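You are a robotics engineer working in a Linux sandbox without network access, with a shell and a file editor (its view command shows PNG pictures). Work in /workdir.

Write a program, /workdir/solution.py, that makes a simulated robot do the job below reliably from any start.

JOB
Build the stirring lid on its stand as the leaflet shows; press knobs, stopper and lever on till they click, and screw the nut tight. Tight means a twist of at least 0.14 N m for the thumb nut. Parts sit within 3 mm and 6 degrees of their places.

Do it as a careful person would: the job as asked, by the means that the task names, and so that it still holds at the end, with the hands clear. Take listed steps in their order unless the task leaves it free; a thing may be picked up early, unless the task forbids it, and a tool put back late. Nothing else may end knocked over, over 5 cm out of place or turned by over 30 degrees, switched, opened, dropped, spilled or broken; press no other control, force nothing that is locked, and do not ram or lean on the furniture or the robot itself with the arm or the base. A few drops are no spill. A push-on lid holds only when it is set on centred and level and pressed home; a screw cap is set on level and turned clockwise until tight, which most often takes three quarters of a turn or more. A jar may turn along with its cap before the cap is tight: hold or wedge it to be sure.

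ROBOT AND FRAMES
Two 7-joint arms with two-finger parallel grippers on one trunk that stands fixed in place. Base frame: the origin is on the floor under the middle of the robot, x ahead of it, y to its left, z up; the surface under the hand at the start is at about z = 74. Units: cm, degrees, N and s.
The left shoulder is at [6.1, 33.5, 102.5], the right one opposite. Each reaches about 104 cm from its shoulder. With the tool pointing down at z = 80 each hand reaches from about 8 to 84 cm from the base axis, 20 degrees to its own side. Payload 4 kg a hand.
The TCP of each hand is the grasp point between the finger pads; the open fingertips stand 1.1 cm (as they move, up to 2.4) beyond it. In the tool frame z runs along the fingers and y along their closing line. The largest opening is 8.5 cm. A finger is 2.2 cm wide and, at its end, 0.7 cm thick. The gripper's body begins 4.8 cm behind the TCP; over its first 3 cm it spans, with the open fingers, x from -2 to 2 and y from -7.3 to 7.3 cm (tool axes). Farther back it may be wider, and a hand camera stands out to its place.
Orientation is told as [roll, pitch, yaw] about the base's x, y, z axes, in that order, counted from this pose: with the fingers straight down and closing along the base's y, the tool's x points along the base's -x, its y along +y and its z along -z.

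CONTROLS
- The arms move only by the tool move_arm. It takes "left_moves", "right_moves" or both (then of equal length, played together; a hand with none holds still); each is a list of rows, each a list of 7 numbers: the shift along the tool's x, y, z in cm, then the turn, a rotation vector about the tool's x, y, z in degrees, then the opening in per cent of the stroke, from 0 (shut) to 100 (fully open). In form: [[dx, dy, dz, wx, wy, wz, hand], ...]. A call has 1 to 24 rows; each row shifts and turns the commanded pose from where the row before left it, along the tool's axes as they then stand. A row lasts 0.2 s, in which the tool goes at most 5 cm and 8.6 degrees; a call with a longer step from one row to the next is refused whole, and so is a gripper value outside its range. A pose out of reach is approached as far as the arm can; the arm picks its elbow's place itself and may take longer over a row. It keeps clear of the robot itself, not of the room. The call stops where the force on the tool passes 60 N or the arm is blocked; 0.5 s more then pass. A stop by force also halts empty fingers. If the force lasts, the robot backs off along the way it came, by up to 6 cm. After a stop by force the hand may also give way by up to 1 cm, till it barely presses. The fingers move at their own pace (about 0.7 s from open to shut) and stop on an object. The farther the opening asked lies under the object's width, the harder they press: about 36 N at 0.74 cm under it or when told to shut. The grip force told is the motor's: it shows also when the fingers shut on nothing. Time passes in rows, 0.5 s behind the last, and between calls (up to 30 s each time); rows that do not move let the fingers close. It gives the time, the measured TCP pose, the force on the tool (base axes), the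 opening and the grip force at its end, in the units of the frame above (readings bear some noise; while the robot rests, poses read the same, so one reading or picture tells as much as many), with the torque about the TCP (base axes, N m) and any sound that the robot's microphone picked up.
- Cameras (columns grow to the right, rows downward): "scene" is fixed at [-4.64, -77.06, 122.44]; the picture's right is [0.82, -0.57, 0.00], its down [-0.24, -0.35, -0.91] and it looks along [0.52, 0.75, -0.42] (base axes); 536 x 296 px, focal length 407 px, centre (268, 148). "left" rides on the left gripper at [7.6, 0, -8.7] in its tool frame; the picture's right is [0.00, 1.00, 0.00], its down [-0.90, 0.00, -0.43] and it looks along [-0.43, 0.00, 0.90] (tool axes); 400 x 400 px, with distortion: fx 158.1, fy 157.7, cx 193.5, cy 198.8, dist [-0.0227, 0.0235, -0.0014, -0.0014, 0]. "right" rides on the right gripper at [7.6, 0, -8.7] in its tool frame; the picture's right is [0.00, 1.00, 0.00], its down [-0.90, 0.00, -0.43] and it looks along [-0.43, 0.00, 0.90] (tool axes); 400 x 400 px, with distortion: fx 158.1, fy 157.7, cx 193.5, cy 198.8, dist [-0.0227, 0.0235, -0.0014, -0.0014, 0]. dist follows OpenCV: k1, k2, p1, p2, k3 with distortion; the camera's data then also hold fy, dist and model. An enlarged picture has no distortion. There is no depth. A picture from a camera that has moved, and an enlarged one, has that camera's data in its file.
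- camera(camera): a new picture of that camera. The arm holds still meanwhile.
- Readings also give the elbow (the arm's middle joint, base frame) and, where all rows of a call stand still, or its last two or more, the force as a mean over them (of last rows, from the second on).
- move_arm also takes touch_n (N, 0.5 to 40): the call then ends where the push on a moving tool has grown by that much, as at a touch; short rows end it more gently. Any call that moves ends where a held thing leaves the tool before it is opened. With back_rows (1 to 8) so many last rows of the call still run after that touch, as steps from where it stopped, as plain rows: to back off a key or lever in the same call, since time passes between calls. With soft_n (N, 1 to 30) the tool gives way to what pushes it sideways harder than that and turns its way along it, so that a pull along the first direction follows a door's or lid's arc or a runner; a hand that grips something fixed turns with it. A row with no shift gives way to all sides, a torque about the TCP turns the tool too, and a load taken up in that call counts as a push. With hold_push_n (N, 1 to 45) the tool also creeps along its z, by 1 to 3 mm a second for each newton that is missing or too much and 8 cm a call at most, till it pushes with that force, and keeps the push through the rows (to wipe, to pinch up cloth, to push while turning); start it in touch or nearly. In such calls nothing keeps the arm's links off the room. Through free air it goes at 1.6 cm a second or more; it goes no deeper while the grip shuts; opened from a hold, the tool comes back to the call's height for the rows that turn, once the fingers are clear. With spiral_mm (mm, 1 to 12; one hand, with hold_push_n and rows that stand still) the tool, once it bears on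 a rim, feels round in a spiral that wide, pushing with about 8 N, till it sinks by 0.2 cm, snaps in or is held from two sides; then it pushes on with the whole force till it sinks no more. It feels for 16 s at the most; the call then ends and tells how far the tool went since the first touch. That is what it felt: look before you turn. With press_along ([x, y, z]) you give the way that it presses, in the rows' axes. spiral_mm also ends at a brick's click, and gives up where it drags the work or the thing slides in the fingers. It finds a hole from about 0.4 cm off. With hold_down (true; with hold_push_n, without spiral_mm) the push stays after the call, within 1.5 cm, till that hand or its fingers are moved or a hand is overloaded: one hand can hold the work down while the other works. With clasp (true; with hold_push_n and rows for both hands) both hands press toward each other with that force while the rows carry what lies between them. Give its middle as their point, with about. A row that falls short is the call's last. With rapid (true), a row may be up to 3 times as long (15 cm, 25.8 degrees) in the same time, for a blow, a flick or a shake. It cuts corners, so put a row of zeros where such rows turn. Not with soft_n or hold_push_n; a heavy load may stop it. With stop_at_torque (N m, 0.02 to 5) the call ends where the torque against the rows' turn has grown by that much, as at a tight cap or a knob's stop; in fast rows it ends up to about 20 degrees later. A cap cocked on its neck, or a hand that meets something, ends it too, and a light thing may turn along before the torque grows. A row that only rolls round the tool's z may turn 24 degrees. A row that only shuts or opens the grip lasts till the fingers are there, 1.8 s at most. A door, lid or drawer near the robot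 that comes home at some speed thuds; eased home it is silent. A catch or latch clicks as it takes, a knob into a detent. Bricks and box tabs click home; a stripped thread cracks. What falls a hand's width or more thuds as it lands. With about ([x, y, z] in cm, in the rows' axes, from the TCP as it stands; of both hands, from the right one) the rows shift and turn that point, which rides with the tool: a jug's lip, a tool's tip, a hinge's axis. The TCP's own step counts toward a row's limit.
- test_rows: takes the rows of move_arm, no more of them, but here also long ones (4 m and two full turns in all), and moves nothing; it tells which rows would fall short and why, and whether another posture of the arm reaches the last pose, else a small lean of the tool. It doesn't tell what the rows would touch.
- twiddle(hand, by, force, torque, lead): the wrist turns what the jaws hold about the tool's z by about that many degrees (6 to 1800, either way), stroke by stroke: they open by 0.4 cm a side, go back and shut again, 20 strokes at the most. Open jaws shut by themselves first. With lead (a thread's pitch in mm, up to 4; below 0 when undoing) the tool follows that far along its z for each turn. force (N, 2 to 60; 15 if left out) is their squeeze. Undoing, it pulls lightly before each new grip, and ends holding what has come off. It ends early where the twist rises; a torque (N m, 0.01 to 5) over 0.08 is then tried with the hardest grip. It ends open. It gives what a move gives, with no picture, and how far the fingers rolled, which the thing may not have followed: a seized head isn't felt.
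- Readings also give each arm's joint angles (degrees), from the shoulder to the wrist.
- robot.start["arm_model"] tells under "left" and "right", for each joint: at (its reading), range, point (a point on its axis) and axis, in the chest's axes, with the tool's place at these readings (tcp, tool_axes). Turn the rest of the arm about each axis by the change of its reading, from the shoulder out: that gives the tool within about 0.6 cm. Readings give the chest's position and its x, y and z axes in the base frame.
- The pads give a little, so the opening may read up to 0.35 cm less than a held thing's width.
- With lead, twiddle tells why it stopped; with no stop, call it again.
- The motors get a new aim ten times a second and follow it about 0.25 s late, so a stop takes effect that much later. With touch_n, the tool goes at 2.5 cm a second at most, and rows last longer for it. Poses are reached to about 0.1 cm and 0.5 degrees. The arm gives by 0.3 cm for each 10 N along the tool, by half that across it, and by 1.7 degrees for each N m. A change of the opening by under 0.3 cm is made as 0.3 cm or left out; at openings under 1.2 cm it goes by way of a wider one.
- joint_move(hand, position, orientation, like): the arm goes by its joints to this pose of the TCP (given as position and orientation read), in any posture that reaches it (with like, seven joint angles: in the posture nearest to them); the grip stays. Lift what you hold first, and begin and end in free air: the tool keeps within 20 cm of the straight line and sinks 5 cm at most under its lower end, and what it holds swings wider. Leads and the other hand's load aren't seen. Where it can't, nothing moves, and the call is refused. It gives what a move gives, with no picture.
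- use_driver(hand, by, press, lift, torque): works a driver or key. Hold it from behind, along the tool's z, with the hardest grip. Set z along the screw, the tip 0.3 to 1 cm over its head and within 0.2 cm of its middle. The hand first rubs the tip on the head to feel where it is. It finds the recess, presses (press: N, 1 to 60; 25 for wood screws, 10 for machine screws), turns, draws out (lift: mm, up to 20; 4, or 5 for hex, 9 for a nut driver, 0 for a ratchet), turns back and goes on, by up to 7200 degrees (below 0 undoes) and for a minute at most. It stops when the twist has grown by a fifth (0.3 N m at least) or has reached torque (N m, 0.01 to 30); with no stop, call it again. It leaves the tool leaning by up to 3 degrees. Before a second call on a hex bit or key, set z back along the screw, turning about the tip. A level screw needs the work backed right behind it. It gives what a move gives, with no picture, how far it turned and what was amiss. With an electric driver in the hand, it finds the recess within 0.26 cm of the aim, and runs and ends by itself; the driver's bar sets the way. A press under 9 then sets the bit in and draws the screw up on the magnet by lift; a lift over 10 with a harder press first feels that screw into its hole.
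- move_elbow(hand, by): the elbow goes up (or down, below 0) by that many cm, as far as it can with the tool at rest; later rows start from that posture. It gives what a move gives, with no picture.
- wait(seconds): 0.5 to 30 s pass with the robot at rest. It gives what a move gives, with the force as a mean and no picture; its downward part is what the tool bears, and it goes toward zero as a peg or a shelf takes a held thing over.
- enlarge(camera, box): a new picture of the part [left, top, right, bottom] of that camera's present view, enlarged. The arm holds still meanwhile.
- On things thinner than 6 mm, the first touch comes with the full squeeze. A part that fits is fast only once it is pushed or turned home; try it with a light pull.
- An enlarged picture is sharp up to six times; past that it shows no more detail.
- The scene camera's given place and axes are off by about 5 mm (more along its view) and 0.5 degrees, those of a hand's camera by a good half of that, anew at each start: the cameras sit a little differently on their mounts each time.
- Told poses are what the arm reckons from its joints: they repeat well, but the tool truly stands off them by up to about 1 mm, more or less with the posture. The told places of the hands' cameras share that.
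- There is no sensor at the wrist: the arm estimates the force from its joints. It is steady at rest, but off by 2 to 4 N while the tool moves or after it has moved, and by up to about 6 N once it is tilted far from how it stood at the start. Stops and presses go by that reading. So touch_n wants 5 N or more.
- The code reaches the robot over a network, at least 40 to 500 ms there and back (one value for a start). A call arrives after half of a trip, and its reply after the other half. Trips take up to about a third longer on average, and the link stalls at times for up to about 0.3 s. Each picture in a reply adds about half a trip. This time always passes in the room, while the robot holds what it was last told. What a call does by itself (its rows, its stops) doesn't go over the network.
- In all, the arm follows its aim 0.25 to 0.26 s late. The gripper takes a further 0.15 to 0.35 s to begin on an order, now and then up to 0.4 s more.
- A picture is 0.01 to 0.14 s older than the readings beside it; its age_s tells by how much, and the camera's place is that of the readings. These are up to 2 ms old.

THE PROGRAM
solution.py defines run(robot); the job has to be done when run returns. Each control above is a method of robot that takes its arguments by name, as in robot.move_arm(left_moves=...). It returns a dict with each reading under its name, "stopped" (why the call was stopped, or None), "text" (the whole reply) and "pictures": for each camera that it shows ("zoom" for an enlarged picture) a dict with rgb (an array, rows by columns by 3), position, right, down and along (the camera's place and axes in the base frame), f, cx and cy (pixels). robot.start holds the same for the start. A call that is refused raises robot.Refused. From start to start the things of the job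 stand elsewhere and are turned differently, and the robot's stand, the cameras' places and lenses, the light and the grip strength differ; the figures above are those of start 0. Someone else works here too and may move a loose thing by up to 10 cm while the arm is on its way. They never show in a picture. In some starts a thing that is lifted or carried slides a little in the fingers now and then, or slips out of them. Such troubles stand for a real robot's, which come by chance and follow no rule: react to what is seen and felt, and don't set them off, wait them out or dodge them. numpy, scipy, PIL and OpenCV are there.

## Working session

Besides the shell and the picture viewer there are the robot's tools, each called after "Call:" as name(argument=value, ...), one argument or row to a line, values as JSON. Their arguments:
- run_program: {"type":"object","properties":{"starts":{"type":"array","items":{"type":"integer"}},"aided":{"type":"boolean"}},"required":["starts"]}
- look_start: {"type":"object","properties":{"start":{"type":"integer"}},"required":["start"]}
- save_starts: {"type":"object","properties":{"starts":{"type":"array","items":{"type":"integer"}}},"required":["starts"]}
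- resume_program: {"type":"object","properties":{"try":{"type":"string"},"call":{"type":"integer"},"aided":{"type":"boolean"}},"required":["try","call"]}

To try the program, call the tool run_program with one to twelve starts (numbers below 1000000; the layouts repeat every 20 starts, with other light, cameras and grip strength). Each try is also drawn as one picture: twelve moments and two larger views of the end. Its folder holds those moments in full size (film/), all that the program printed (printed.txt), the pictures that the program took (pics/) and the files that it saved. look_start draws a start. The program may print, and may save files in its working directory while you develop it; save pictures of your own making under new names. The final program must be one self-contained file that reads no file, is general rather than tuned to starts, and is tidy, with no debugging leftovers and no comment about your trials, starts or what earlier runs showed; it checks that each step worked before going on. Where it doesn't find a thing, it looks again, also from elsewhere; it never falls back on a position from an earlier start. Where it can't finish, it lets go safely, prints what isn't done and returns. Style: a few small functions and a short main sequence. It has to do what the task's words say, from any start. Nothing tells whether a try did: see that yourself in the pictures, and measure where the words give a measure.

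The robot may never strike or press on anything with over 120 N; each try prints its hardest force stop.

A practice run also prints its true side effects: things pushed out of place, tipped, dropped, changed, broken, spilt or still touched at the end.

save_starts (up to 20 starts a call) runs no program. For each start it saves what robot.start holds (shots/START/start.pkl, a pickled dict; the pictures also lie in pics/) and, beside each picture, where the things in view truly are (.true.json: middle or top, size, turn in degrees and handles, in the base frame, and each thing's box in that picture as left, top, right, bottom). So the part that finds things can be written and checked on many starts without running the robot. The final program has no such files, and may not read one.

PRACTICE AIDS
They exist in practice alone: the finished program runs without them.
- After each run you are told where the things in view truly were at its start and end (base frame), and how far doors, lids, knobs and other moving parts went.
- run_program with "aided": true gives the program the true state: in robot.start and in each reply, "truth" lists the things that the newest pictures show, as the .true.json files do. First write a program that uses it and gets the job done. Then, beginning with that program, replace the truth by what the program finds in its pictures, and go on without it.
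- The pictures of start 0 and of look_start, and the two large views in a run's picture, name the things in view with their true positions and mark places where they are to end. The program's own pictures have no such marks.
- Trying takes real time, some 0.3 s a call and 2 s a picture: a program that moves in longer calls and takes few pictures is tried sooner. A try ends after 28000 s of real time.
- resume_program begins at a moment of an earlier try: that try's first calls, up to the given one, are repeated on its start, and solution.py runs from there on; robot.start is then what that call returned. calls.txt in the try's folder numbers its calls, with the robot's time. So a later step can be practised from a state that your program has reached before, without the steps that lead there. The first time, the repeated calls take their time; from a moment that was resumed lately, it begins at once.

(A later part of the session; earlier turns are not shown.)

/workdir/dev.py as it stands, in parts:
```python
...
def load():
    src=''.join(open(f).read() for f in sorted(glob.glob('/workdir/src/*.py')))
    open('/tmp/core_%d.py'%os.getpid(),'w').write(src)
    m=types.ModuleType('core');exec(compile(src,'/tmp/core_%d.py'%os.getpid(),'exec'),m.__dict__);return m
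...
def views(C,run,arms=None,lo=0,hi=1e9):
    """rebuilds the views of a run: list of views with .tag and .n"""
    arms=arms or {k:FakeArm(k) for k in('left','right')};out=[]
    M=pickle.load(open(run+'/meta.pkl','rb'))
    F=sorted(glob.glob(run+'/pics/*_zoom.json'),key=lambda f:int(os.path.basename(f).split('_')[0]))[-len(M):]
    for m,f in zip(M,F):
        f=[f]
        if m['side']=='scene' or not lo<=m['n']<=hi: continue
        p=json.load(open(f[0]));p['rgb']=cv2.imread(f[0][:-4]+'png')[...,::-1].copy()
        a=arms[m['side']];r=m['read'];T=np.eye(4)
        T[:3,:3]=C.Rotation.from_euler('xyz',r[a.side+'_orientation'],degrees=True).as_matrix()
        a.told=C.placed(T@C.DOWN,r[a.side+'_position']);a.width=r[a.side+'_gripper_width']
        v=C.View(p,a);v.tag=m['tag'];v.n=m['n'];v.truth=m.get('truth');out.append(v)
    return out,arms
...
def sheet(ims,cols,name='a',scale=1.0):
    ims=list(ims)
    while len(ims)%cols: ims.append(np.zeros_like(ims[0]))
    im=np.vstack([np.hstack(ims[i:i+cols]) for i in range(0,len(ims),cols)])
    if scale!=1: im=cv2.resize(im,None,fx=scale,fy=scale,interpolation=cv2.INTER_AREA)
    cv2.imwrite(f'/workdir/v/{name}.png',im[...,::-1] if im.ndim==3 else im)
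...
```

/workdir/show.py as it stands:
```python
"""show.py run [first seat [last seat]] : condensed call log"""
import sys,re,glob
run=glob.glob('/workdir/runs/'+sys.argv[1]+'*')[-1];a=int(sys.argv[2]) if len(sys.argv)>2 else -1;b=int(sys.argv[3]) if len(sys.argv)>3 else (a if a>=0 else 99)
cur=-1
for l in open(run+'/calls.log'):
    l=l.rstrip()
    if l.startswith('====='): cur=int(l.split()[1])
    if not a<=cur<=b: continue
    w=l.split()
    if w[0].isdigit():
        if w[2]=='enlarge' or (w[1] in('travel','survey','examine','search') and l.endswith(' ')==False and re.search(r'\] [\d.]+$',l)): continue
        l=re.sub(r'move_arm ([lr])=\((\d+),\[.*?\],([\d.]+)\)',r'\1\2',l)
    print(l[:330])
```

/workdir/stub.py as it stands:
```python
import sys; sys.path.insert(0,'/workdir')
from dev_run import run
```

```bash
cd /workdir && ls runs/030_start33/pics | wc -l; ls runs/030_start33/pics | sort -n | sed -n '1,6p;150,160p'; cat pics.py; cat pano.py; cat runs/030_start33/pics/$(ls runs/030_start33/pics | sort -n | grep json | sed -n 80p)
```

```text
2082
000_left.json
000_left.png
000_right.json
000_right.png
000_scene.json
000_scene.png
153_zoom.png
154_zoom.json
154_zoom.png
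156_zoom.json
156_zoom.png
157_zoom.json
157_zoom.png
158_zoom.json
158_zoom.png
159_zoom.json
159_zoom.png
"""pics.py run tagregex [size cols first last] : contact sheet of a run's pictures"""
import dev,numpy as np,cv2,glob,os,pickle,sys,re
run=sorted(glob.glob('/workdir/runs/'+sys.argv[1]+'*'))[-1];a=sys.argv[2:]+[None]*5
size,cols,lo,hi=[int(x or d) for x,d in zip(a[1:5],(250,6,0,99999))]
M=pickle.load(open(run+'/meta.pkl','rb'))
F=sorted(glob.glob(run+'/pics/*_zoom.png'),key=lambda f:int(os.path.basename(f).split('_')[0]))[-len(M):]
ims=[]
for f,m in zip(F,M):
    if re.search(a[0],m['tag']) and lo<=m['n']<=hi:
        im=cv2.resize(cv2.imread(f)[...,::-1].copy(),(size,size),interpolation=cv2.INTER_AREA);cv2.putText(im,'%d %s'%(m['n'],m['tag']),(3,15),0,.45,(255,0,255),1);ims.append(im)
print(len(ims));dev.sheet(ims[-36:],min(cols,len(ims)))
"""helpers: rebuild the bench and the panoramas of a run"""
import dev,numpy as np,pickle,cv2,types,glob
def bench(C,run,state=0,lo=0,hi=1e9):
    run=glob.glob('/workdir/runs/'+run)[0];D=pickle.load(open(f'{run}/state_{state}.pkl','rb'));K=dev.kinds(C)
    st=pickle.load(open('/workdir/shots/0/start.pkl','rb'));st={**st,**D['readings'],**D['model']}
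    b=C.Bench(types.SimpleNamespace(start=st));b.table=D['table'];b.unseen=0.
    for a,d in zip(b.arms,D['arms']): vars(a).update(d)
    for n,d in D['things']: t=C.Thing(K[n]);vars(t).update(d);b.things.append(t)
    V,arms=dev.views(C,run,None,lo,hi)
    for a in b.arms: vars(arms[a.side]).update(mount=a.mount,skew=a.skew,balance=a.balance)
    return b,V
def panos(C,V,lo=0,hi=1e9):
    out=[];V=[v for v in V if lo<=v.n<=hi];i=0
    while i+6<=len(V):
        G=V[i:i+6]
        if G[-1].n-G[0].n==5 and all(np.allclose(g.told_tool,G[0].told_tool,atol=.06) for g in G):
            whole,focal,centre=np.zeros((800,1160,3),np.uint8),495.,np.array([580.,600.])
            for g in G:
                z=focal/g.focal;cv2.warpAffine(g.rgb,np.column_stack([z*np.eye(2),centre-z*g.centre]),whole.shape[1::-1],whole,borderMode=cv2.BORDER_TRANSPARENT)
            g.arm.told,g.arm.width=g.told_tool,g.width
            v=C.View(dict(rgb=whole,right=g.told[:3,0],down=g.told[:3,1],along=g.told[:3,2],position=g.told[:3,3],f=focal,cx=centre[0],cy=centre[1]),g.arm);v.n=g.n;v.truth=g.truth;out.append(v);i+=6
        else: i+=1
    return out
def draw(C,v,things):
    im=v.rgb.copy()
    for t in things:
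        if t.pose is None: continue
        i=t.shape.outline(C.apply(C.inverse(t.pose),v.camera[:3,3]))[0]
        for p in v.project(C.apply(t.pose,t.shape.points[i])):
            if abs(p).max()<1e4: cv2.circle(im,(int(p[0]*8),int(p[1]*8)),8,(255,0,255),-1,cv2.LINE_AA,3)
    return im
def loadpan(C,f):
    D=pickle.load(open(f,'rb'));s=int(f[:-4].split('start')[-1]);b=dev.fakebench(C,s);A={a.side:a for a in b.arms};V=[]
    for k,a in A.items(): a.mount,a.skew,a.balance=D['arms'][k]
    for rgb,told,fo,c,tool,w,side in D['views']:
        v=C.View(dict(rgb=rgb,right=told[:3,0],down=told[:3,1],along=told[:3,2],position=told[:3,3],f=fo,cx=c[0],cy=c[1]),A[side]);v.told_tool,v.width=tool,w;V.append(v)
    b.things=[C.Thing(C.STAND,D['stand'])]+[C.Thing(C.LEAFLET,D['leaflet'])]*(D['leaflet'] is not None);b.table=D['stand'][2,3]
    return b,V,s
{"position": [42.96, -18.1, 103.84], "right": [-0.0049, 1.0, -0.0032], "down": [0.9051, 0.0058, 0.4253], "along": [0.4253, -0.0008, -0.9051], "f": 460.8, "cx": 192.1, "cy": 207.6, "age_s": 0.028}
```

```bash
cd /workdir && cat > near.py <<'E'
"""near.py run x y z lo hi [n] [radius]: crops round a point from a run's pictures"""
import sys,glob,json,os,numpy as np,cv2,dev
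run=glob.glob('/workdir/runs/'+sys.argv[1]+'*')[0];p=np.array(sys.argv[2:5],float);lo,hi=map(int,sys.argv[5:7]);n=int((sys.argv+[8])[7]);R=float((sys.argv+[8,8])[8]);ims=[]
for f in sorted(glob.glob(run+'/pics/*_zoom.json'),key=lambda f:int(os.path.basename(f).split('_')[0])):
    k=int(os.path.basename(f).split('_')[0])
    if not lo<=k<=hi: continue
    c=json.load(open(f));q=np.array([c['right'],c['down'],c['along']])@(p-c['position'])
    if q[2]<1: continue
    u=c['f']*q[:2]/q[2]+[c['cx'],c['cy']];im=cv2.imread(f[:-4]+'png')[...,::-1];h=im.shape[0]
    if u.min()<.1*h or u.max()>.9*h: continue
    z=160/(R*c['f']/q[2]);o=cv2.warpAffine(im.copy(),np.column_stack([z*np.eye(2),160-z*u]),(320,320),flags=cv2.INTER_CUBIC);cv2.putText(o,str(k),(3,15),0,.5,(255,0,255),1);ims.append(o)
print(len(ims));ims=[ims[i] for i in np.unique(np.linspace(0,len(ims)-1,n).astype(int))];dev.sheet(ims,4)
E
python near.py 030_start33 56.1 35.6 78 100 500 12 9
```

```text
27
```

View /workdir/v/a.png

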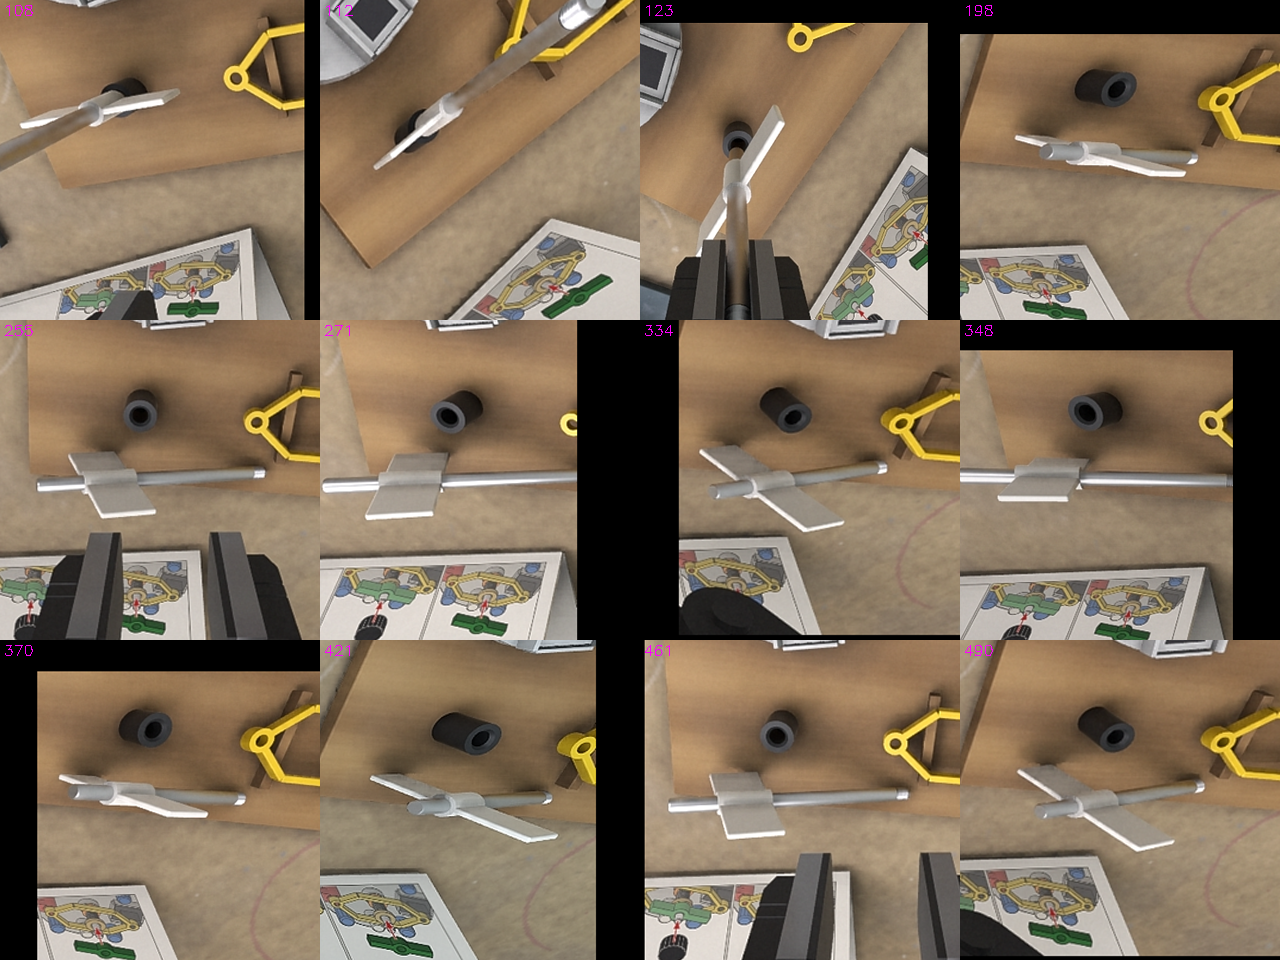

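```bash
cd /workdir && for r in runs/0{0,1}* runs/02[0-3]* runs/027*; do [ -f $r/calls.log ] && awk -v r=$r '/^=====/{s=$2" "$3} /left the tool/{print r, s, $1,$2,$3}' $r/calls.log; done; ls -d runs/0{0,1}* runs/02[0-3]* | wc -l; for r in runs/030*; do echo $r; cat $r/printed.txt | head -3; done
```

```text
runs/020_start2 9 lever 731 push_home move_arm
runs/020_start4 6 stopper 522 take move_arm
runs/020_start5 10 seal 877 take move_arm
runs/021_start12 10 seal 783 take move_arm
runs/021_start12 10 seal 856 travel move_arm
runs/021_start19 1 lid 149 take move_arm
runs/022_start16 9 lever 786 travel joint_move
runs/027_start21 1 lid 140 travel joint_move
runs/027_start28 1 lid 144 travel joint_move
59
runs/030_start33
Trying again, as the paddle slipped in the fingers.
Trying again, as the paddle is not to be seen.
Trying again, as the paddle is not to be seen.
runs/030_start34
runs/030_start35
Trying again, as the seal slipped in the fingers.
runs/030_start36
Trying again, as the lever slipped out of the fingers.
Trying again, as the hand does not get to a pose.
Trying again, as the hand does not get to a pose.
runs/030_start37
runs/030_start38
```

View /workdir/runs/030_start37/film.png

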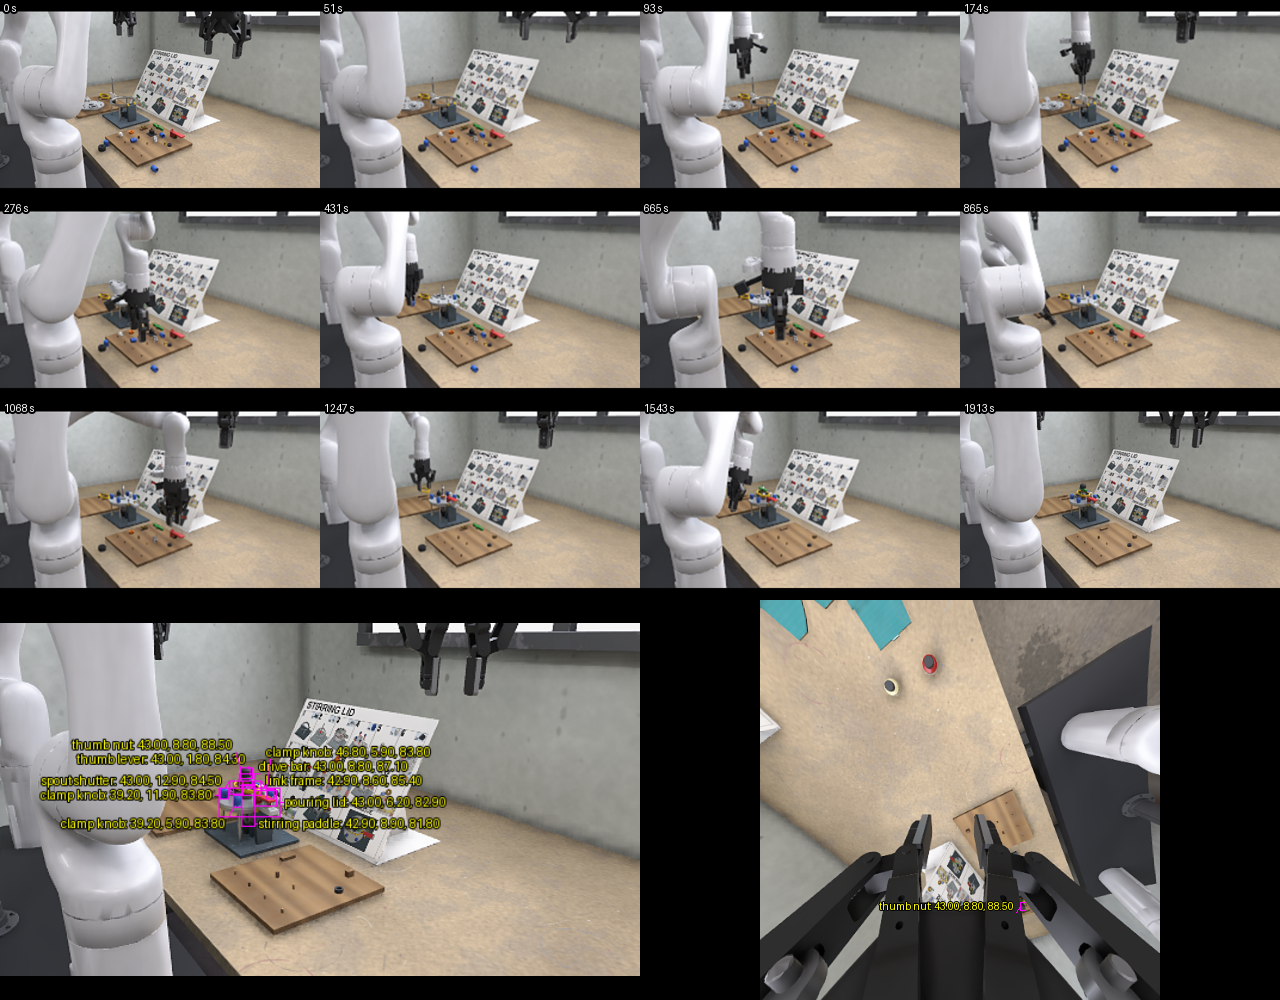

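```bash
cd /workdir && cp solution.py bak/solution_030.py && cp stub.py solution.py && cat cfg.py
```

```text
RESUME=None
UNTIL=16
TAGS='survey find_fixture find_leaflet take_stock search examine close_on take check_hold let_go set_down insert sight_base travel glance put_away straighten push_home plan_rough locate fetch screw_down unscrew confirm fasten restock recover'.split()
DROPS=[]
DROP_SEATS={0}
```

Call:
run_program(
  starts=[37,36],
  aided=true,
)

```text
start 37: the program ran to its end; ended at 1938 s after 1077 calls; force stops 0; side effects: none; picture: runs/031_start37/film.png
truly, at the start (base frame, cm): stirring paddle middle [46.4, 25.7, 81.9], turned -90.0 degrees; pouring lid middle [35.9, 29.7, 76.6], turned 81.0 degrees; spout shutter middle [42.4, -12.9, 76.4], turned -90.0 degrees; short spring middle [41.6, -22.0, 75.8], turned -163.0 degrees; link frame middle [46.5, 36.5, 76.3], turned -90.0 degrees; shaft seal middle [36.9, -7.7, 75.6], turned -90.0 degrees; long spring middle [40.4, -17.9, 76.1], turned -175.0 degrees; thrust washer middle [42.4, -7.7, 76.1], turned -90.0 degrees; drive bar middle [47.4, -10.0, 75.7], turned -90.0 degrees; clamp knob middle [26.3, -9.0, 75.0], turned -149.0 degrees; clamp knob middle [34.0, -14.2, 75.9], turned 177.0 degrees; clamp knob middle [44.2, -16.8, 75.9], turned -77.0 degrees; clamp knob middle [31.2, -30.4, 74.7], turned 178.0 degrees; vent stopper middle [32.6, -7.8, 75.8], turned -80.0 degrees; thumb lever middle [47.4, -21.0, 76.7], turned -90.0 degrees; thumb nut middle [23.9, -11.1, 74.8], turned -131.0 degrees
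truly, at the end (base frame, cm): stirring paddle middle [42.9, 9.0, 81.8], turned -89.0 degrees; pouring lid middle [42.9, 6.3, 82.9], turned -90.0 degrees; spout shutter middle [42.9, 13.0, 84.5], turned -90.0 degrees; short spring middle [42.9, -0.2, 84.0], turned -86.0 degrees; link frame middle [42.8, 8.6, 85.4], turned -90.0 degrees; shaft seal middle [42.9, 8.9, 84.0], turned -109.0 degrees; long spring middle [42.9, 8.9, 85.3], turned -173.0 degrees; thrust washer middle [42.9, 8.9, 86.4], turned -20.0 degrees; drive bar middle [42.9, 8.9, 87.1], turned -90.0 degrees; clamp knob middle [46.7, 5.9, 83.8], turned -50.0 degrees; clamp knob middle [46.7, 11.9, 83.8], turned 69.0 degrees; clamp knob middle [39.1, 11.9, 83.8], turned -98.0 degrees; clamp knob middle [39.1, 5.9, 83.8], turned 38.0 degrees; vent stopper middle [46.5, 8.9, 83.9], turned 139.0 degrees; thumb lever middle [42.9, 1.8, 84.3], turned -90.0 degrees; thumb nut middle [42.9, 8.9, 88.5], turned 168.0 degrees

start 36: the program ran to its end; ended at 2126 s after 1104 calls; force stops 0; side effects: none; picture: runs/031_start36/film.png
truly, at the start (base frame, cm): stirring paddle middle [46.2, 27.0, 81.9], turned -95.0 degrees; pouring lid middle [32.7, 35.9, 76.6], turned -64.0 degrees; spout shutter middle [42.4, -12.9, 76.4], turned -90.0 degrees; short spring middle [32.4, -21.2, 75.8], turned -142.0 degrees; link frame middle [47.1, 37.8, 76.3], turned -95.0 degrees; shaft seal middle [37.3, -5.0, 75.6], turned -5.0 degrees; long spring middle [39.0, -13.5, 76.1], turned -91.0 degrees; thrust washer middle [42.4, -7.7, 76.1], turned -90.0 degrees; drive bar middle [47.4, -10.0, 75.7], turned -90.0 degrees; clamp knob middle [24.2, -12.4, 74.7], turned -152.0 degrees; clamp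 knob middle [39.9, -18.6, 75.9], turned 11.0 degrees; clamp knob middle [34.0, -18.2, 75.9], turned 69.0 degrees; clamp knob middle [35.4, -28.4, 74.7], turned -115.0 degrees; vent stopper middle [38.4, -28.3, 74.6], turned -19.0 degrees; thumb lever middle [48.2, -18.0, 76.1], turned -33.0 degrees; thumb nut middle [28.0, -21.4, 76.0], turned -76.0 degrees
truly, at the end (base frame, cm): stirring paddle middle [42.9, 9.0, 81.8], turned -90.0 degrees; pouring lid middle [43.0, 6.3, 82.9], turned -91.0 degrees; spout shutter middle [43.0, 13.1, 84.6], turned -90.0 degrees; short spring middle [42.8, -0.2, 84.0], turned -123.0 degrees; link frame middle [42.9, 8.7, 85.4], turned 89.0 degrees; shaft seal middle [43.0, 9.0, 84.0], turned 123.0 degrees; long spring middle [43.1, 9.0, 85.3], turned -125.0 degrees; thrust washer middle [43.0, 9.0, 86.4], turned -14.0 degrees; drive bar middle [43.0, 9.0, 87.1], turned -90.0 degrees; clamp knob middle [46.8, 6.0, 83.8], turned 6.0 degrees; clamp knob middle [39.2, 6.0, 83.8], turned 119.0 degrees; clamp knob middle [46.8, 12.0, 83.8], turned 148.0 degrees; clamp knob middle [39.2, 12.0, 83.8], turned 169.0 degrees; vent stopper middle [46.6, 9.0, 83.9], turned -128.0 degrees; thumb lever middle [42.9, 1.9, 84.3], turned -91.0 degrees; thumb nut middle [43.0, 9.0, 88.5], turned 0.0 degrees
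Trying again, as the knob is not where it was.
```

```bash
cd /workdir && python - <<'E'
import difflib,json,glob,os
def L(r):
    out=[];t0=0
    for l in open(f'runs/{r}/calls.txt'):
        w=l.split();out.append((w[3],float(w[1])-t0,int(w[0])));t0=float(w[1])
    return out
A,B=L('030_start37'),L('031_start37')
tag={}
cur=''
for l in open('runs/031_start37/calls.log'):
    w=l.split()
    if l.startswith('====='): cur=' '.join(w[1:])
    if w[0].isdigit(): tag[int(w[0])]=cur+' '+w[1]
for op,i1,i2,j1,j2 in difflib.SequenceMatcher(None,[a[0] for a in A],[b[0] for b in B],autojunk=False).get_opcodes():
    if op!='equal': print(op,i1+1,i2,[a[0][0]+'%.1f'%a[1] for a in A[i1:i2]][:12],'|',j1+1,[a[0][0]+'%.1f'%a[1] for a in B[j1:j2]][:12],tag.get(j1+1))
E
```

```text
delete 26 26 ['j3.6'] | 26 []  survey
delete 51 51 ['e0.2'] | 50 []  survey
delete 71 71 ['j3.7'] | 69 []  survey
delete 144 144 ['m1.6'] | 141 [] 1 lid travel
delete 316 316 ['m1.2'] | 312 [] 4 knob examine
delete 325 325 ['m2.4'] | 320 [] 4 knob examine
insert 432 431 [] | 426 ['m1.2'] 5 knob check_hold
delete 549 549 ['m1.2'] | 544 [] 6 stopper travel
insert 648 647 [] | 642 ['j2.5'] 9 lever examine
delete 664 664 ['j2.5'] | 659 [] 9 lever take
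insert 693 692 [] | 687 ['j2.6'] 10 seal examine
insert 785 784 [] | 780 ['m1.5'] 12 link frame take
delete 892 892 ['m1.3'] | 888 [] 15 thumb nut travel
insert 937 936 [] | 932 ['m1.4', 'j3.5'] 15 thumb nut close_on
insert 945 944 [] | 942 ['j2.4'] 15 thumb nut let_go
insert 971 970 [] | 969 ['j2.3'] 15 thumb nut travel
insert 978 977 [] | 977 ['j5.6'] 15 thumb nut close_on
delete 984 993 ['j3.1', 'm2.1', 'e0.2', 'm1.4', 'm1.7', 'm2.0', 'j2.3', 'j2.6', 'm1.0', 'j2.4'] | 984 [] 15 thumb nut set_down
insert 1000 999 [] | 990 ['j2.5', 'm1.1', 'e0.1', 'j5.4', 'm1.0', 'e0.1'] 15 thumb nut examine
insert 1033 1032 [] | 1029 ['j2.3', 'm1.0', 'j2.9', 'm1.0', 'e0.2', 'm1.7', 'e0.1', 'j2.8', 'm1.0', 'e0.1', 'm4.9', 'j2.7'] 15 thumb nut let_go
insert 1036 1035 [] | 1058 ['m1.8', 'e0.1', 'j2.7', 'm1.1', 'e0.1', 'j5.2'] 15 thumb nut straighten
delete 1044 1048 ['m1.0', 'e0.2', 'm2.1', 'e0.1', 'j4.4'] | 1072 [] 15 thumb nut straighten
```

```bash
cd /workdir && cat > probe.py <<'E'
def run(robot):
    s = robot.start
    print(s.get("stopped"), s.get("time"))
E
cp probe.py solution.py
```

```text
(no output)
```

Call:
resume_program(
  try="030_start37",
  call=660,
)

```text
start 37: the program ran to its end; ended at 1068 s after 0 calls; force stops 0; side effects: none; picture: runs/032_start37/film.png
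truly, at the start (base frame, cm): stirring paddle middle [46.4, 25.7, 81.9], turned -90.0 degrees; pouring lid middle [35.9, 29.7, 76.6], turned 81.0 degrees; spout shutter middle [42.4, -12.9, 76.4], turned -90.0 degrees; short spring middle [41.6, -22.0, 75.8], turned -163.0 degrees; link frame middle [46.5, 36.5, 76.3], turned -90.0 degrees; shaft seal middle [36.9, -7.7, 75.6], turned -90.0 degrees; long spring middle [40.4, -17.9, 76.1], turned -175.0 degrees; thrust washer middle [42.4, -7.7, 76.1], turned -90.0 degrees; drive bar middle [47.4, -10.0, 75.7], turned -90.0 degrees; clamp knob middle [26.3, -9.0, 75.0], turned -149.0 degrees; clamp knob middle [34.0, -14.2, 75.9], turned 177.0 degrees; clamp knob middle [44.2, -16.8, 75.9], turned -77.0 degrees; clamp knob middle [31.2, -30.4, 74.7], turned 178.0 degrees; vent stopper middle [32.6, -7.8, 75.8], turned -80.0 degrees; thumb lever middle [47.4, -21.0, 76.7], turned -90.0 degrees; thumb nut middle [23.9, -11.1, 74.8], turned -131.0 degrees
truly, at the end (base frame, cm): stirring paddle middle [42.9, 9.0, 81.8], turned -90.0 degrees; pouring lid middle [42.9, 6.5, 82.9], turned -90.0 degrees; spout shutter middle [43.0, 13.1, 84.6], turned -90.0 degrees; short spring middle [43.0, -0.1, 84.0], turned -86.0 degrees; link frame middle [46.5, 36.5, 76.3], turned -90.0 degrees; shaft seal middle [36.9, -7.7, 75.6], turned -90.0 degrees; long spring middle [40.4, -17.9, 76.1], turned -175.0 degrees; thrust washer middle [42.4, -7.7, 76.1], turned -90.0 degrees; drive bar middle [47.4, -10.0, 75.7], turned -90.0 degrees; clamp knob middle [46.7, 6.1, 83.8], turned -48.0 degrees; clamp knob middle [46.7, 12.1, 83.8], turned 67.0 degrees; clamp knob middle [39.1, 12.1, 83.8], turned -101.0 degrees; clamp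 knob middle [39.1, 6.1, 83.8], turned 53.0 degrees; vent stopper middle [46.5, 9.1, 83.9], turned 154.0 degrees; thumb lever middle [47.4, -21.0, 76.7], turned -90.0 degrees; thumb nut middle [23.9, -11.1, 74.8], turned -131.0 degrees
None 1067.5
```

Call:
resume_program(
  try="030_start37",
  call=1057,
)

```text
refused: call: 1 to 1050 in that try
```

```bash
cd /workdir && ls runs/032_start37 runs/033*; wc -l runs/032_start37/calls.txt; ls runs/032_start37/film
```

```text
runs/032_start37:
calls.txt
film
film.png
printed.txt
solution.py
660 runs/032_start37/calls.txt
00_0s.png
01_39s.png
02_72s.png
03_117s.png
04_195s.png
05_276s.png
06_348s.png
07_486s.png
08_664s.png
09_820s.png
10_959s.png
11_1068s.pngls: cannot access 'runs/033*': No such file or directory
```

Call:
resume_program(
  try="030_start37",
  call=1050,
)

```text
start 37: the program ran to its end; ended at 1903 s after 0 calls; force stops 1, the hardest at 75 N; side effects: none; picture: runs/033_start37/film.png
truly, at the start (base frame, cm): stirring paddle middle [46.4, 25.7, 81.9], turned -90.0 degrees; pouring lid middle [35.9, 29.7, 76.6], turned 81.0 degrees; spout shutter middle [42.4, -12.9, 76.4], turned -90.0 degrees; short spring middle [41.6, -22.0, 75.8], turned -163.0 degrees; link frame middle [46.5, 36.5, 76.3], turned -90.0 degrees; shaft seal middle [36.9, -7.7, 75.6], turned -90.0 degrees; long spring middle [40.4, -17.9, 76.1], turned -175.0 degrees; thrust washer middle [42.4, -7.7, 76.1], turned -90.0 degrees; drive bar middle [47.4, -10.0, 75.7], turned -90.0 degrees; clamp knob middle [26.3, -9.0, 75.0], turned -149.0 degrees; clamp knob middle [34.0, -14.2, 75.9], turned 177.0 degrees; clamp knob middle [44.2, -16.8, 75.9], turned -77.0 degrees; clamp knob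 middle [31.2, -30.4, 74.7], turned 178.0 degrees; vent stopper middle [32.6, -7.8, 75.8], turned -80.0 degrees; thumb lever middle [47.4, -21.0, 76.7], turned -90.0 degrees; thumb nut middle [23.9, -11.1, 74.8], turned -131.0 degrees
truly, at the end (base frame, cm): stirring paddle middle [42.9, 9.0, 81.7], turned -89.0 degrees; pouring lid middle [42.9, 6.3, 82.9], turned -90.0 degrees; spout shutter middle [42.9, 13.1, 84.5], turned -90.0 degrees; link frame middle [42.9, 8.8, 85.4], turned -91.0 degrees; shaft seal middle [42.9, 9.0, 84.0], turned -78.0 degrees; long spring middle [42.9, 9.0, 85.3], turned -177.0 degrees; thrust washer middle [42.9, 9.0, 86.4], turned -22.0 degrees; drive bar middle [42.9, 9.0, 87.1], turned -88.0 degrees; clamp knob middle [46.7, 6.0, 83.8], turned -48.0 degrees; clamp knob middle [39.1, 12.0, 83.8], turned -101.0 degrees; clamp knob middle [39.1, 6.0, 83.8], turned 53.0 degrees; thumb lever middle [42.9, 1.9, 84.3], turned -90.0 degrees; thumb nut middle [42.9, 9.0, 88.5], turned 101.0 degrees; paddle board middle [39.0, 30.7, 75.6], turned -90.0 degrees
None 1902.6
```

Call:
resume_program(
  try="030_start37",
  call=885,
)

```text
start 37: the program ran to its end; ended at 1384 s after 0 calls; force stops 0; side effects: none; picture: runs/034_start37/film.png
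truly, at the start (base frame, cm): stirring paddle middle [46.4, 25.7, 81.9], turned -90.0 degrees; pouring lid middle [35.9, 29.7, 76.6], turned 81.0 degrees; spout shutter middle [42.4, -12.9, 76.4], turned -90.0 degrees; short spring middle [41.6, -22.0, 75.8], turned -163.0 degrees; link frame middle [46.5, 36.5, 76.3], turned -90.0 degrees; shaft seal middle [36.9, -7.7, 75.6], turned -90.0 degrees; long spring middle [40.4, -17.9, 76.1], turned -175.0 degrees; thrust washer middle [42.4, -7.7, 76.1], turned -90.0 degrees; drive bar middle [47.4, -10.0, 75.7], turned -90.0 degrees; clamp knob middle [26.3, -9.0, 75.0], turned -149.0 degrees; clamp knob middle [34.0, -14.2, 75.9], turned 177.0 degrees; clamp knob middle [44.2, -16.8, 75.9], turned -77.0 degrees; clamp knob middle [31.2, -30.4, 74.7], turned 178.0 degrees; vent stopper middle [32.6, -7.8, 75.8], turned -80.0 degrees; thumb lever middle [47.4, -21.0, 76.7], turned -90.0 degrees; thumb nut middle [23.9, -11.1, 74.8], turned -131.0 degrees
truly, at the end (base frame, cm): stirring paddle middle [42.9, 9.0, 81.8], turned -90.0 degrees; pouring lid middle [42.9, 6.3, 82.9], turned -90.0 degrees; spout shutter middle [42.9, 13.1, 84.5], turned -90.0 degrees; link frame middle [42.9, 8.8, 85.4], turned -91.0 degrees; shaft seal middle [42.9, 9.0, 84.0], turned -78.0 degrees; long spring middle [42.9, 9.0, 85.3], turned -176.0 degrees; thrust washer middle [42.9, 9.0, 86.4], turned -23.0 degrees; drive bar middle [42.9, 9.1, 87.1], turned -90.0 degrees; clamp knob middle [46.7, 6.0, 83.8], turned -48.0 degrees; clamp knob middle [39.1, 12.0, 83.8], turned -101.0 degrees; clamp knob middle [39.1, 6.0, 83.8], turned 53.0 degrees; thumb lever middle [42.9, 1.9, 84.3], turned -90.0 degrees; thumb nut middle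 [23.9, -11.1, 74.8], turned -131.0 degrees; small parts board middle [38.8, -15.5, 75.2], turned -90.0 degrees; lid stand middle [42.9, 7.8, 78.4], turned -90.0 degrees; paddle board middle [39.0, 30.7, 75.6], turned -90.0 degrees
None 1384.3
```

```bash
cd /workdir && grep STATE runs/031_start37/calls.log | tr '\n' ';'; python show.py 031_start37 15 | cut -c1-210 | head -120
```

```text
STATE 0 call 89 cpu 31;STATE 1 call 121 cpu 37;STATE 2 call 156 cpu 47;STATE 3 call 198 cpu 51;STATE 4 call 276 cpu 59;STATE 5 call 391 cpu 84;STATE 6 call 465 cpu 92;STATE 7 call 575 cpu 109;STATE 8 call 607 cpu 113;STATE 9 call 641 cpu 116;STATE 10 call 685 cpu 122;STATE 11 call 722 cpu 125;STATE 12 call 762 cpu 127;STATE 13 call 796 cpu 130;STATE 14 call 836 cpu 134;STATE 15 call 873 cpu 137;STATE 16 call 1074 cpu 210;===== 15 thumb nut
   recognise thumb nut 0.94 [ 23.85 -11.15  74.8 ] t180.0 y168.6 ERR [-0.05 -0.05  0.  ] true t180 y-131
   hole_shows 0.45
   plan_move l 3.2 w2.4 pick(2.0 tilt 60 yaw -161 o3.6) place(0.8 tilt 30 yaw 60 o3.6) end tilt 90
886 close_on l1 -> [38.03,45.99,111.95] [0.0,0.1,-39.9] [1.0,1.3,2.1] 3.56
892 travel joint_move hand=left REFUSED it found no way there; nothing moved
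   refit thumb nut 0.97 [ 23.95 -11.07  74.8 ] t180.0 y30.7 moved [0.1  0.08 0.  ] ERR [0.05 0.03 0.  ] true t180 y-131
895 close_on l2 -> [22.44,-11.63,78.78] [0.4,60.0,-161.0] [0.2,2.2,2.1] 3.56
896 close_on l11 touch_n=6.0 -> [22.48,-11.5,76.26] [-0.5,59.8,-161.9] [0.4,2.8,3.2] 3.56
   lower -0.03
897 close_on l1 -> [22.49,-11.51,76.28] [-0.5,59.8,-161.3] [0.6,2.6,3.2] 2.35
898 take l5 -> [22.46,-11.53,79.8] [-0.5,59.8,-161.3] [1.8,3.6,1.0] 2.35
   seen_in_hand thumb nut [ 23.89 -11.03  78.32] t179.7 y19.0 moved [0. 0. 0.] ERR [-0.01 -0.03 -0.08] true t180 y-130
   seen_in_hand thumb nut [29.4   8.97 78.12] t90.1 y160.2 moved [0. 0. 0.] ERR [-0.    0.07 -0.08] true t90 y150
904 set_down l2 -> [28.61,7.65,77.45] [-0.3,-29.9,60.2] [0.7,1.7,2.1] 2.35
905 set_down l9 touch_n=6.0 -> [28.64,7.68,76.65] [-0.3,-29.9,60.2] [0.0,3.3,4.8] 2.35
   lower 0.09
906 let_go l1 -> [28.65,7.7,76.57] [-0.3,-29.9,60.2] [0.0,2.0,2.2] 3.64
907 let_go l5 -> [28.71,7.7,80.54] [-0.4,-29.9,60.2] [0.9,2.4,0.6] 3.64
   recognise thumb nut 0.73 [29.39  8.87 75.18] t90.0 y-120.3 ERR [-0.01 -0.03 -0.02] true t90 y150
   hole_shows 0.00
   hole_shows 0.15
   plan_move r 1.6 w2.4 pick(0.7 tilt 15 yaw -120 o3.6) place(0.2 tilt 15 yaw -0 o3.6) end tilt 90
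922 close_on r1 -> [37.99,-46.03,111.93] [-0.4,-0.2,-60.3] [-0.2,-0.1,0.8] 3.61
   refit thumb nut 0.54 [29.35  8.8  75.18] t90.0 y-120.1 moved [-0.04 -0.07  0.  ] ERR [-0.05 -0.1  -0.02] true t90 y150
930 close_on r2 -> [29.16,8.59,79.81] [0.0,15.1,-120.1] [0.8,-0.2,0.6] 3.61
931 close_on r12 touch_n=6.0 -> [29.28,8.58,77.25] [0.0,15.1,-120.1] [0.3,-0.5,0.8] 3.61
   lower -0.05
932 close_on r1 -> [29.28,8.58,77.25] [0.0,15.1,-120.1] [0.4,-0.5,0.8] 2.35
933 take r5 -> [29.3,8.56,80.77] [0.0,15.1,-120.1] [1.4,0.9,-2.9] 2.35
   seen_in_hand thumb nut [29.42  8.76 78.7 ] t90.0 y-11.3 moved [0. 0. 0.] ERR [ 0.02 -0.04 -0.1 ] true t90 y149
   seen_in_hand thumb nut [29.46  8.91 78.22] t90.1 y-4.5 moved [0. 0. 0.] ERR [ 0.06  0.01 -0.08] true t90 y-91
940 set_down r2 -> [29.55,8.97,77.89] [-0.2,15.0,-0.2] [0.5,0.5,0.2] 2.35
941 set_down r8 touch_n=6.0 -> [29.66,8.95,77.21] [0.1,15.4,-0.1] [1.4,0.7,3.5] 2.35
   lower 0.11
942 let_go r1 -> [29.66,8.94,77.09] [0.1,15.4,-0.1] [2.2,2.1,0.6] 3.64
943 let_go r6 -> [29.66,8.95,81.07] [0.2,15.4,-0.1] [0.7,0.7,-2.7] 3.64
   recognise thumb nut 0.60 [29.58  9.49 75.18] t90.0 y-178.2 ERR [ 0.18 -0.01 -0.02] true t90 y-91
   hole_shows 0.00
   hole_shows 0.00
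   hole_shows -0.15
   plan_move r 4.2 w2.4 pick(0.7 tilt 30 yaw -1 o3.6) place(3.1 tilt 60 yaw -150 o3.6) end tilt 0
966 close_on r1 -> [38.09,-45.98,111.96] [-0.2,0.2,-79.9] [0.9,-0.1,-0.4] 3.64
   refit thumb nut 0.69 [29.46  9.51 75.18] t90.0 y-176.5 moved [-0.12  0.02  0.  ] ERR [ 0.06  0.01 -0.02] true t90 y-91
975 close_on r2 -> [27.94,9.45,79.21] [-0.1,-29.9,-0.1] [3.9,0.2,1.0] 3.64
976 close_on r11 touch_n=6.0 -> [27.94,9.57,76.66] [-0.1,-29.9,-0.1] [2.8,-0.2,1.0] 3.64
   lower -0.05
977 close_on r1 -> [27.93,9.57,76.67] [-0.1,-29.9,-0.1] [2.7,-0.2,1.0] 2.41
978 take r5 -> [27.9,9.59,80.18] [-0.1,-29.9,-0.1] [3.6,0.3,-1.9] 2.41
   seen_in_hand thumb nut [29.43  9.59 78.69] t90.0 y-102.7 moved [0. 0. 0.] ERR [ 0.13 -0.01 -0.11] true t90 y-91
981 travel joint_move hand=right REFUSED it found no way there; nothing moved
   seen_in_hand thumb nut [29.42  8.99 77.78] t0.2 y29.9 moved [0. 0. 0.] ERR [ 0.12  0.09 -0.12] true t2 y-165
984 set_down r2 -> [28.11,8.18,77.05] [0.0,60.1,-150.1] [3.1,-0.5,-0.2] 2.41
985 set_down r9 touch_n=6.0 -> [28.14,8.25,76.27] [0.1,60.2,-150.1] [4.1,-0.4,0.9] 2.41
   lower 0.09
986 let_go r1 -> [28.16,8.25,76.17] [-0.8,60.0,-150.8] [4.9,-0.1,-1.6] 3.61
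987 let_go r6 -> [28.13,8.21,80.23] [-0.9,60.0,-150.9] [1.7,-1.6,-4.1] 3.61
   recognise thumb nut 0.89 [29.27  8.88 74.8 ] t180.0 y178.1 ERR [-0.03 -0.02  0.  ] true t0 y-165
   hole_shows -0.41
   plan_move r 0.2 w2.4 pick(0.1 tilt 0 yaw 28 o3.6) place(0.1 tilt 0 yaw -0 o3.6) end tilt 0
1002 close_on r1 -> [37.99,-45.99,111.96] [-0.1,0.3,-60.0] [1.1,1.0,0.5] 3.61
   refit thumb nut 0.94 [29.4   8.89 74.8 ] t0.0 y-144.7 moved [ 0.14  0.01 -0.  ] ERR [ 0.1  -0.01  0.  ] true t0 y-165
1011 close_on r2 -> [29.38,8.9,79.02] [-0.1,0.2,28.0] [1.5,0.7,-0.1] 3.61
1012 close_on r11 touch_n=6.0 -> [29.38,8.89,76.63] [-0.1,0.1,28.0] [1.9,1.0,0.4] 3.61
   lower 0.06
1013 close_on r1 -> [29.39,8.89,76.64] [-0.1,0.1,27.5] [1.9,0.8,0.5] 2.41
1014 take r5 -> [29.42,8.92,80.17] [-0.1,0.1,27.5] [1.2,0.2,-3.2] 2.41
   seen_in_hand thumb nut [29.43  8.92 78.33] t0.1 y-152.3 moved [0. 0. 0.] ERR [ 0.03  0.02 -0.07] true t0 y-165
   fit lid 0.82 [43.01  6.19 82.84] t0.0 y-90.2 moved [ 0.11 -0.05  0.  ] ERR [ 0.11 -0.11 -0.06] true t0 y-90
   seen_in_hand thumb nut [42.88  8.87 91.71] t0.4 y179.9 moved [0. 0. 0.] ERR [ 0.08 -0.03 -0.09] true t0 y167
1019 insert r2 -> [43.04,8.85,91.71] [-0.2,0.0,-0.3] [1.1,1.3,-0.5] 2.41
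   fit lid 0.85 [43.    6.2  82.84] t0.0 y-90.2 moved [-0.01  0.01  0.  ] ERR [ 0.1  -0.1  -0.06] true t0 y-90
   seen_in_hand thumb nut [43.05  8.85 89.87] t0.2 y179.9 moved [0. 0. 0.] ERR [ 0.05 -0.05 -0.03] true t0 y167
1022 insert r2 -> [43.05,8.88,91.47] [0.2,-0.3,-0.3] [1.9,1.2,-0.6] 2.41
1023 insert r9 touch_n=6.0 -> [42.98,8.9,91.05] [-0.2,0.1,-0.3] [2.7,1.3,0.7] 2.41 stopped in row 7 (right hand): the force on the tool changed by as much as was asked; the commanded pose now lies on the row's 
   lower 0.73
1024 screw_down twiddle hand=right by=720 force=15 torque=0.22 lead=1.25 -> [42.92,8.92,90.75] [-0.8,-0.6,179.8] [0.9,1.5,-1.0] 3.56  fingers rolled: 720.0 strokes: 5
1025 screw_down twiddle hand=right by=720 force=15 torque=0.22 lead=1.25 -> [42.85,8.77,90.5] [-0.8,-0.7,179.4] [2.5,1.5,-0.9] 3.56  fingers rolled: 720.0 strokes: 6
1026 screw_down twiddle hand=right by=720 force=15 torque=0.22 lead=1.25 -> [42.95,8.8,90.31] [-1.1,-0.7,-151.8] [1.9,0.5,0.5] 3.53 the twist at the wrist rose to the torque asked for fingers rolled: 687.0 stro
1027 screw_down twiddle hand=right by=720 force=15 torque=0.22 lead=1.25 -> [42.9,8.83,90.34] [-1.1,-0.7,-162.2] [1.7,0.0,0.0] 3.56 the twist at the wrist rose to the torque asked for fingers rolled: 2.0 stroke
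1028 let_go r1 -> [42.89,8.83,90.34] [-1.1,-0.7,-162.2] [1.7,0.0,0.0] 3.56
1029 let_go r6 -> [42.9,8.84,94.39] [-1.1,-0.7,-162.2] [1.3,1.4,-0.9] 3.56
   fit lid 0.82 [42.91  6.2  82.84] t0.0 y-90.1 moved [-0.09 -0.    0.  ] ERR [ 0.01 -0.1  -0.06] true t0 y-90
   refit thumb nut 0.68 [42.84  8.85 88.38] t0.0 y-87.4 moved [-0.07  0.   -0.  ] ERR [-0.06 -0.05 -0.12] true t0 y168
1032 straighten joint_move hand=right -> [50.92,-22.39,104.8] [-0.1,-0.1,159.0] [0.9,1.0,-0.7] 3.56
1033 straighten joint_move hand=right -> [37.97,-46.07,111.98] [-0.2,-0.2,119.9] [3.7,2.2,-1.6] 3.56
1034 straighten r2 -> [38.08,-45.89,111.97] [0.1,0.5,120.0] [2.5,0.5,-1.4] 3.56
1035 straighten joint_move hand=left -> [46.56,13.75,95.41] [0.1,0.0,-45.0] [1.3,0.7,1.4] 3.64
1036 straighten l2 -> [46.58,13.79,95.44] [0.1,-0.1,-45.0] [1.3,0.7,1.3] 3.64
1038 straighten l5 -> [37.09,2.26,96.0] [-0.1,-0.1,-59.8] [2.1,0.3,1.3] 3.64
1040 straighten joint_move hand=left -> [41.19,-3.58,92.82] [-0.1,30.0,-89.9] [0.3,2.3,1.5] 3.64
1041 straighten l2 -> [41.19,-3.58,92.85] [0.0,30.0,-89.8] [0.2,2.3,1.6] 3.64
   plan_move r 1.0 w6.0 pick(0.1 tilt 0 yaw -176 o7.2) place(0.1 tilt 0 yaw 180 o7.2) end tilt 0
1043 close_on r1 -> [38.08,-45.9,111.98] [0.1,0.5,120.0] [2.1,0.7,-0.6] 7.25
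   refit drive bar 0.99 [42.89  8.82 87.04] t0.0 y93.5 moved [-0.   -0.06 -0.  ] ERR [-0.01 -0.08 -0.06] true t0 y-86
1051 close_on r2 -> [42.94,8.69,91.04] [0.1,0.1,-176.8] [1.8,-0.4,1.8] 7.25
1052 close_on r12 touch_n=6.0 -> [42.9,8.88,88.53] [0.1,0.1,-176.8] [2.3,0.5,0.7] 7.25
   lower -0.01
1053 close_on r1 -> [42.91,8.88,88.55] [0.1,0.1,-176.8] [2.4,0.5,0.7] 5.99
1054 straighten r2 -> [42.91,8.88,88.56] [0.1,0.1,179.6] [2.2,0.8,0.2] 5.99
1055 let_go r1 -> [42.91,8.88,88.56] [0.1,0.1,179.6] [2.2,0.7,0.2] 7.2
1056 let_go r5 -> [42.93,8.9,92.56] [0.0,0.2,179.6] [2.6,1.9,-1.5] 7.2
1057 straighten joint_move hand=right -> [51.06,-22.48,103.94] [0.5,0.7,140.0] [1.1,0.6,0.7] 7.2
1058 straighten joint_move hand=right -> [37.93,-46.0,111.98] [-0.2,0.1,100.2] [2.7,3.6,-0.4] 7.2
1059 straighten r2 -> [38.1,-45.99,111.91] [0.1,-0.2,99.7] [1.3,3.0,-1.1] 7.2
1060 straighten l11 -> [46.49,13.78,95.44] [-0.1,0.2,-44.9] [1.6,1.0,1.0] 3.64
1062 straighten l5 -> [36.97,2.27,95.95] [0.0,0.1,-59.9] [1.2,1.1,1.4] 3.64
1064 straighten joint_move hand=left -> [41.17,-3.61,92.85] [-0.1,29.8,-90.1] [0.6,1.5,1.6] 3.64
1065 straighten l2 -> [41.16,-3.63,92.74] [0.3,30.2,-89.9] [0.6,2.0,1.6] 3.64
1067 straighten joint_move hand=left -> [40.6,1.32,92.8] [-6.6,12.8,-106.5] [1.7,1.0,0.7] 3.64
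1068 straighten joint_move hand=left -> [37.36,5.89,93.13] [0.0,0.0,-120.1] [0.9,-0.5,1.4] 3.64
1069 straighten l2 -> [37.4,5.74,93.16] [0.0,0.1,-120.0] [0.3,0.4,0.9] 3.64
1071 straighten l5 -> [31.09,-5.51,93.68] [-0.2,0.0,-104.7] [1.4,1.5,0.9] 3.64
1073 straighten l7 -> [36.79,-11.3,91.44] [-0.1,14.9,-149.8] [1.3,0.9,1.6] 3.64
STATE 16 call 1074 cpu 210
1075  joint_move hand=left -> [49.56,21.43,103.08] [0.0,9.8,-103.4] [1.1,0.5,1.4] 3.64
1076  joint_move hand=left -> [37.99,46.05,112.02] [0.2,0.0,-60.1] [1.3,0.3,0.9] 3.64
1077  l2 -> [38.01,46.0,111.93] [-0.3,-0.1,-59.6] [1.7,-0.4,1.9] 3.64
cpu 210
```

Call:
resume_program(
  try="030_start37",
  call=960,
)

```text
start 37: the program ran to its end; ended at 1566 s after 0 calls; force stops 0; side effects: none; picture: runs/035_start37/film.png
truly, at the start (base frame, cm): stirring paddle middle [46.4, 25.7, 81.9], turned -90.0 degrees; pouring lid middle [35.9, 29.7, 76.6], turned 81.0 degrees; spout shutter middle [42.4, -12.9, 76.4], turned -90.0 degrees; short spring middle [41.6, -22.0, 75.8], turned -163.0 degrees; link frame middle [46.5, 36.5, 76.3], turned -90.0 degrees; shaft seal middle [36.9, -7.7, 75.6], turned -90.0 degrees; long spring middle [40.4, -17.9, 76.1], turned -175.0 degrees; thrust washer middle [42.4, -7.7, 76.1], turned -90.0 degrees; drive bar middle [47.4, -10.0, 75.7], turned -90.0 degrees; clamp knob middle [26.3, -9.0, 75.0], turned -149.0 degrees; clamp knob middle [34.0, -14.2, 75.9], turned 177.0 degrees; clamp knob middle [44.2, -16.8, 75.9], turned -77.0 degrees; clamp knob middle [31.2, -30.4, 74.7], turned 178.0 degrees; vent stopper middle [32.6, -7.8, 75.8], turned -80.0 degrees; thumb lever middle [47.4, -21.0, 76.7], turned -90.0 degrees; thumb nut middle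 [23.9, -11.1, 74.8], turned -131.0 degrees
truly, at the end (base frame, cm): stirring paddle middle [42.9, 9.0, 81.8], turned -90.0 degrees; pouring lid middle [42.9, 6.3, 82.9], turned -90.0 degrees; spout shutter middle [42.9, 13.1, 84.5], turned -90.0 degrees; link frame middle [42.9, 8.8, 85.4], turned -91.0 degrees; drive bar middle [42.9, 9.1, 87.1], turned -90.0 degrees; clamp knob middle [46.7, 6.0, 83.8], turned -48.0 degrees; clamp knob middle [46.7, 12.0, 83.8], turned 66.0 degrees; clamp knob middle [39.1, 12.0, 83.8], turned -101.0 degrees; clamp knob middle [39.1, 6.0, 83.8], turned 53.0 degrees; vent stopper middle [46.5, 9.0, 83.9], turned 154.0 degrees; thumb lever middle [42.9, 1.9, 84.3], turned -90.0 degrees; thumb nut middle [29.5, 8.9, 75.2], turned -88.0 degrees; lid stand middle [42.9, 7.8, 78.4], turned -90.0 degrees; paddle board middle [39.0, 30.7, 75.6], turned -90.0 degrees; stirring lid leaflet middle [64.5, 3.0, 87.3], turned -89.0 degrees; small parts board middle [38.8, -15.5, 75.2], turned -90.0 degrees
None 1566.3
```

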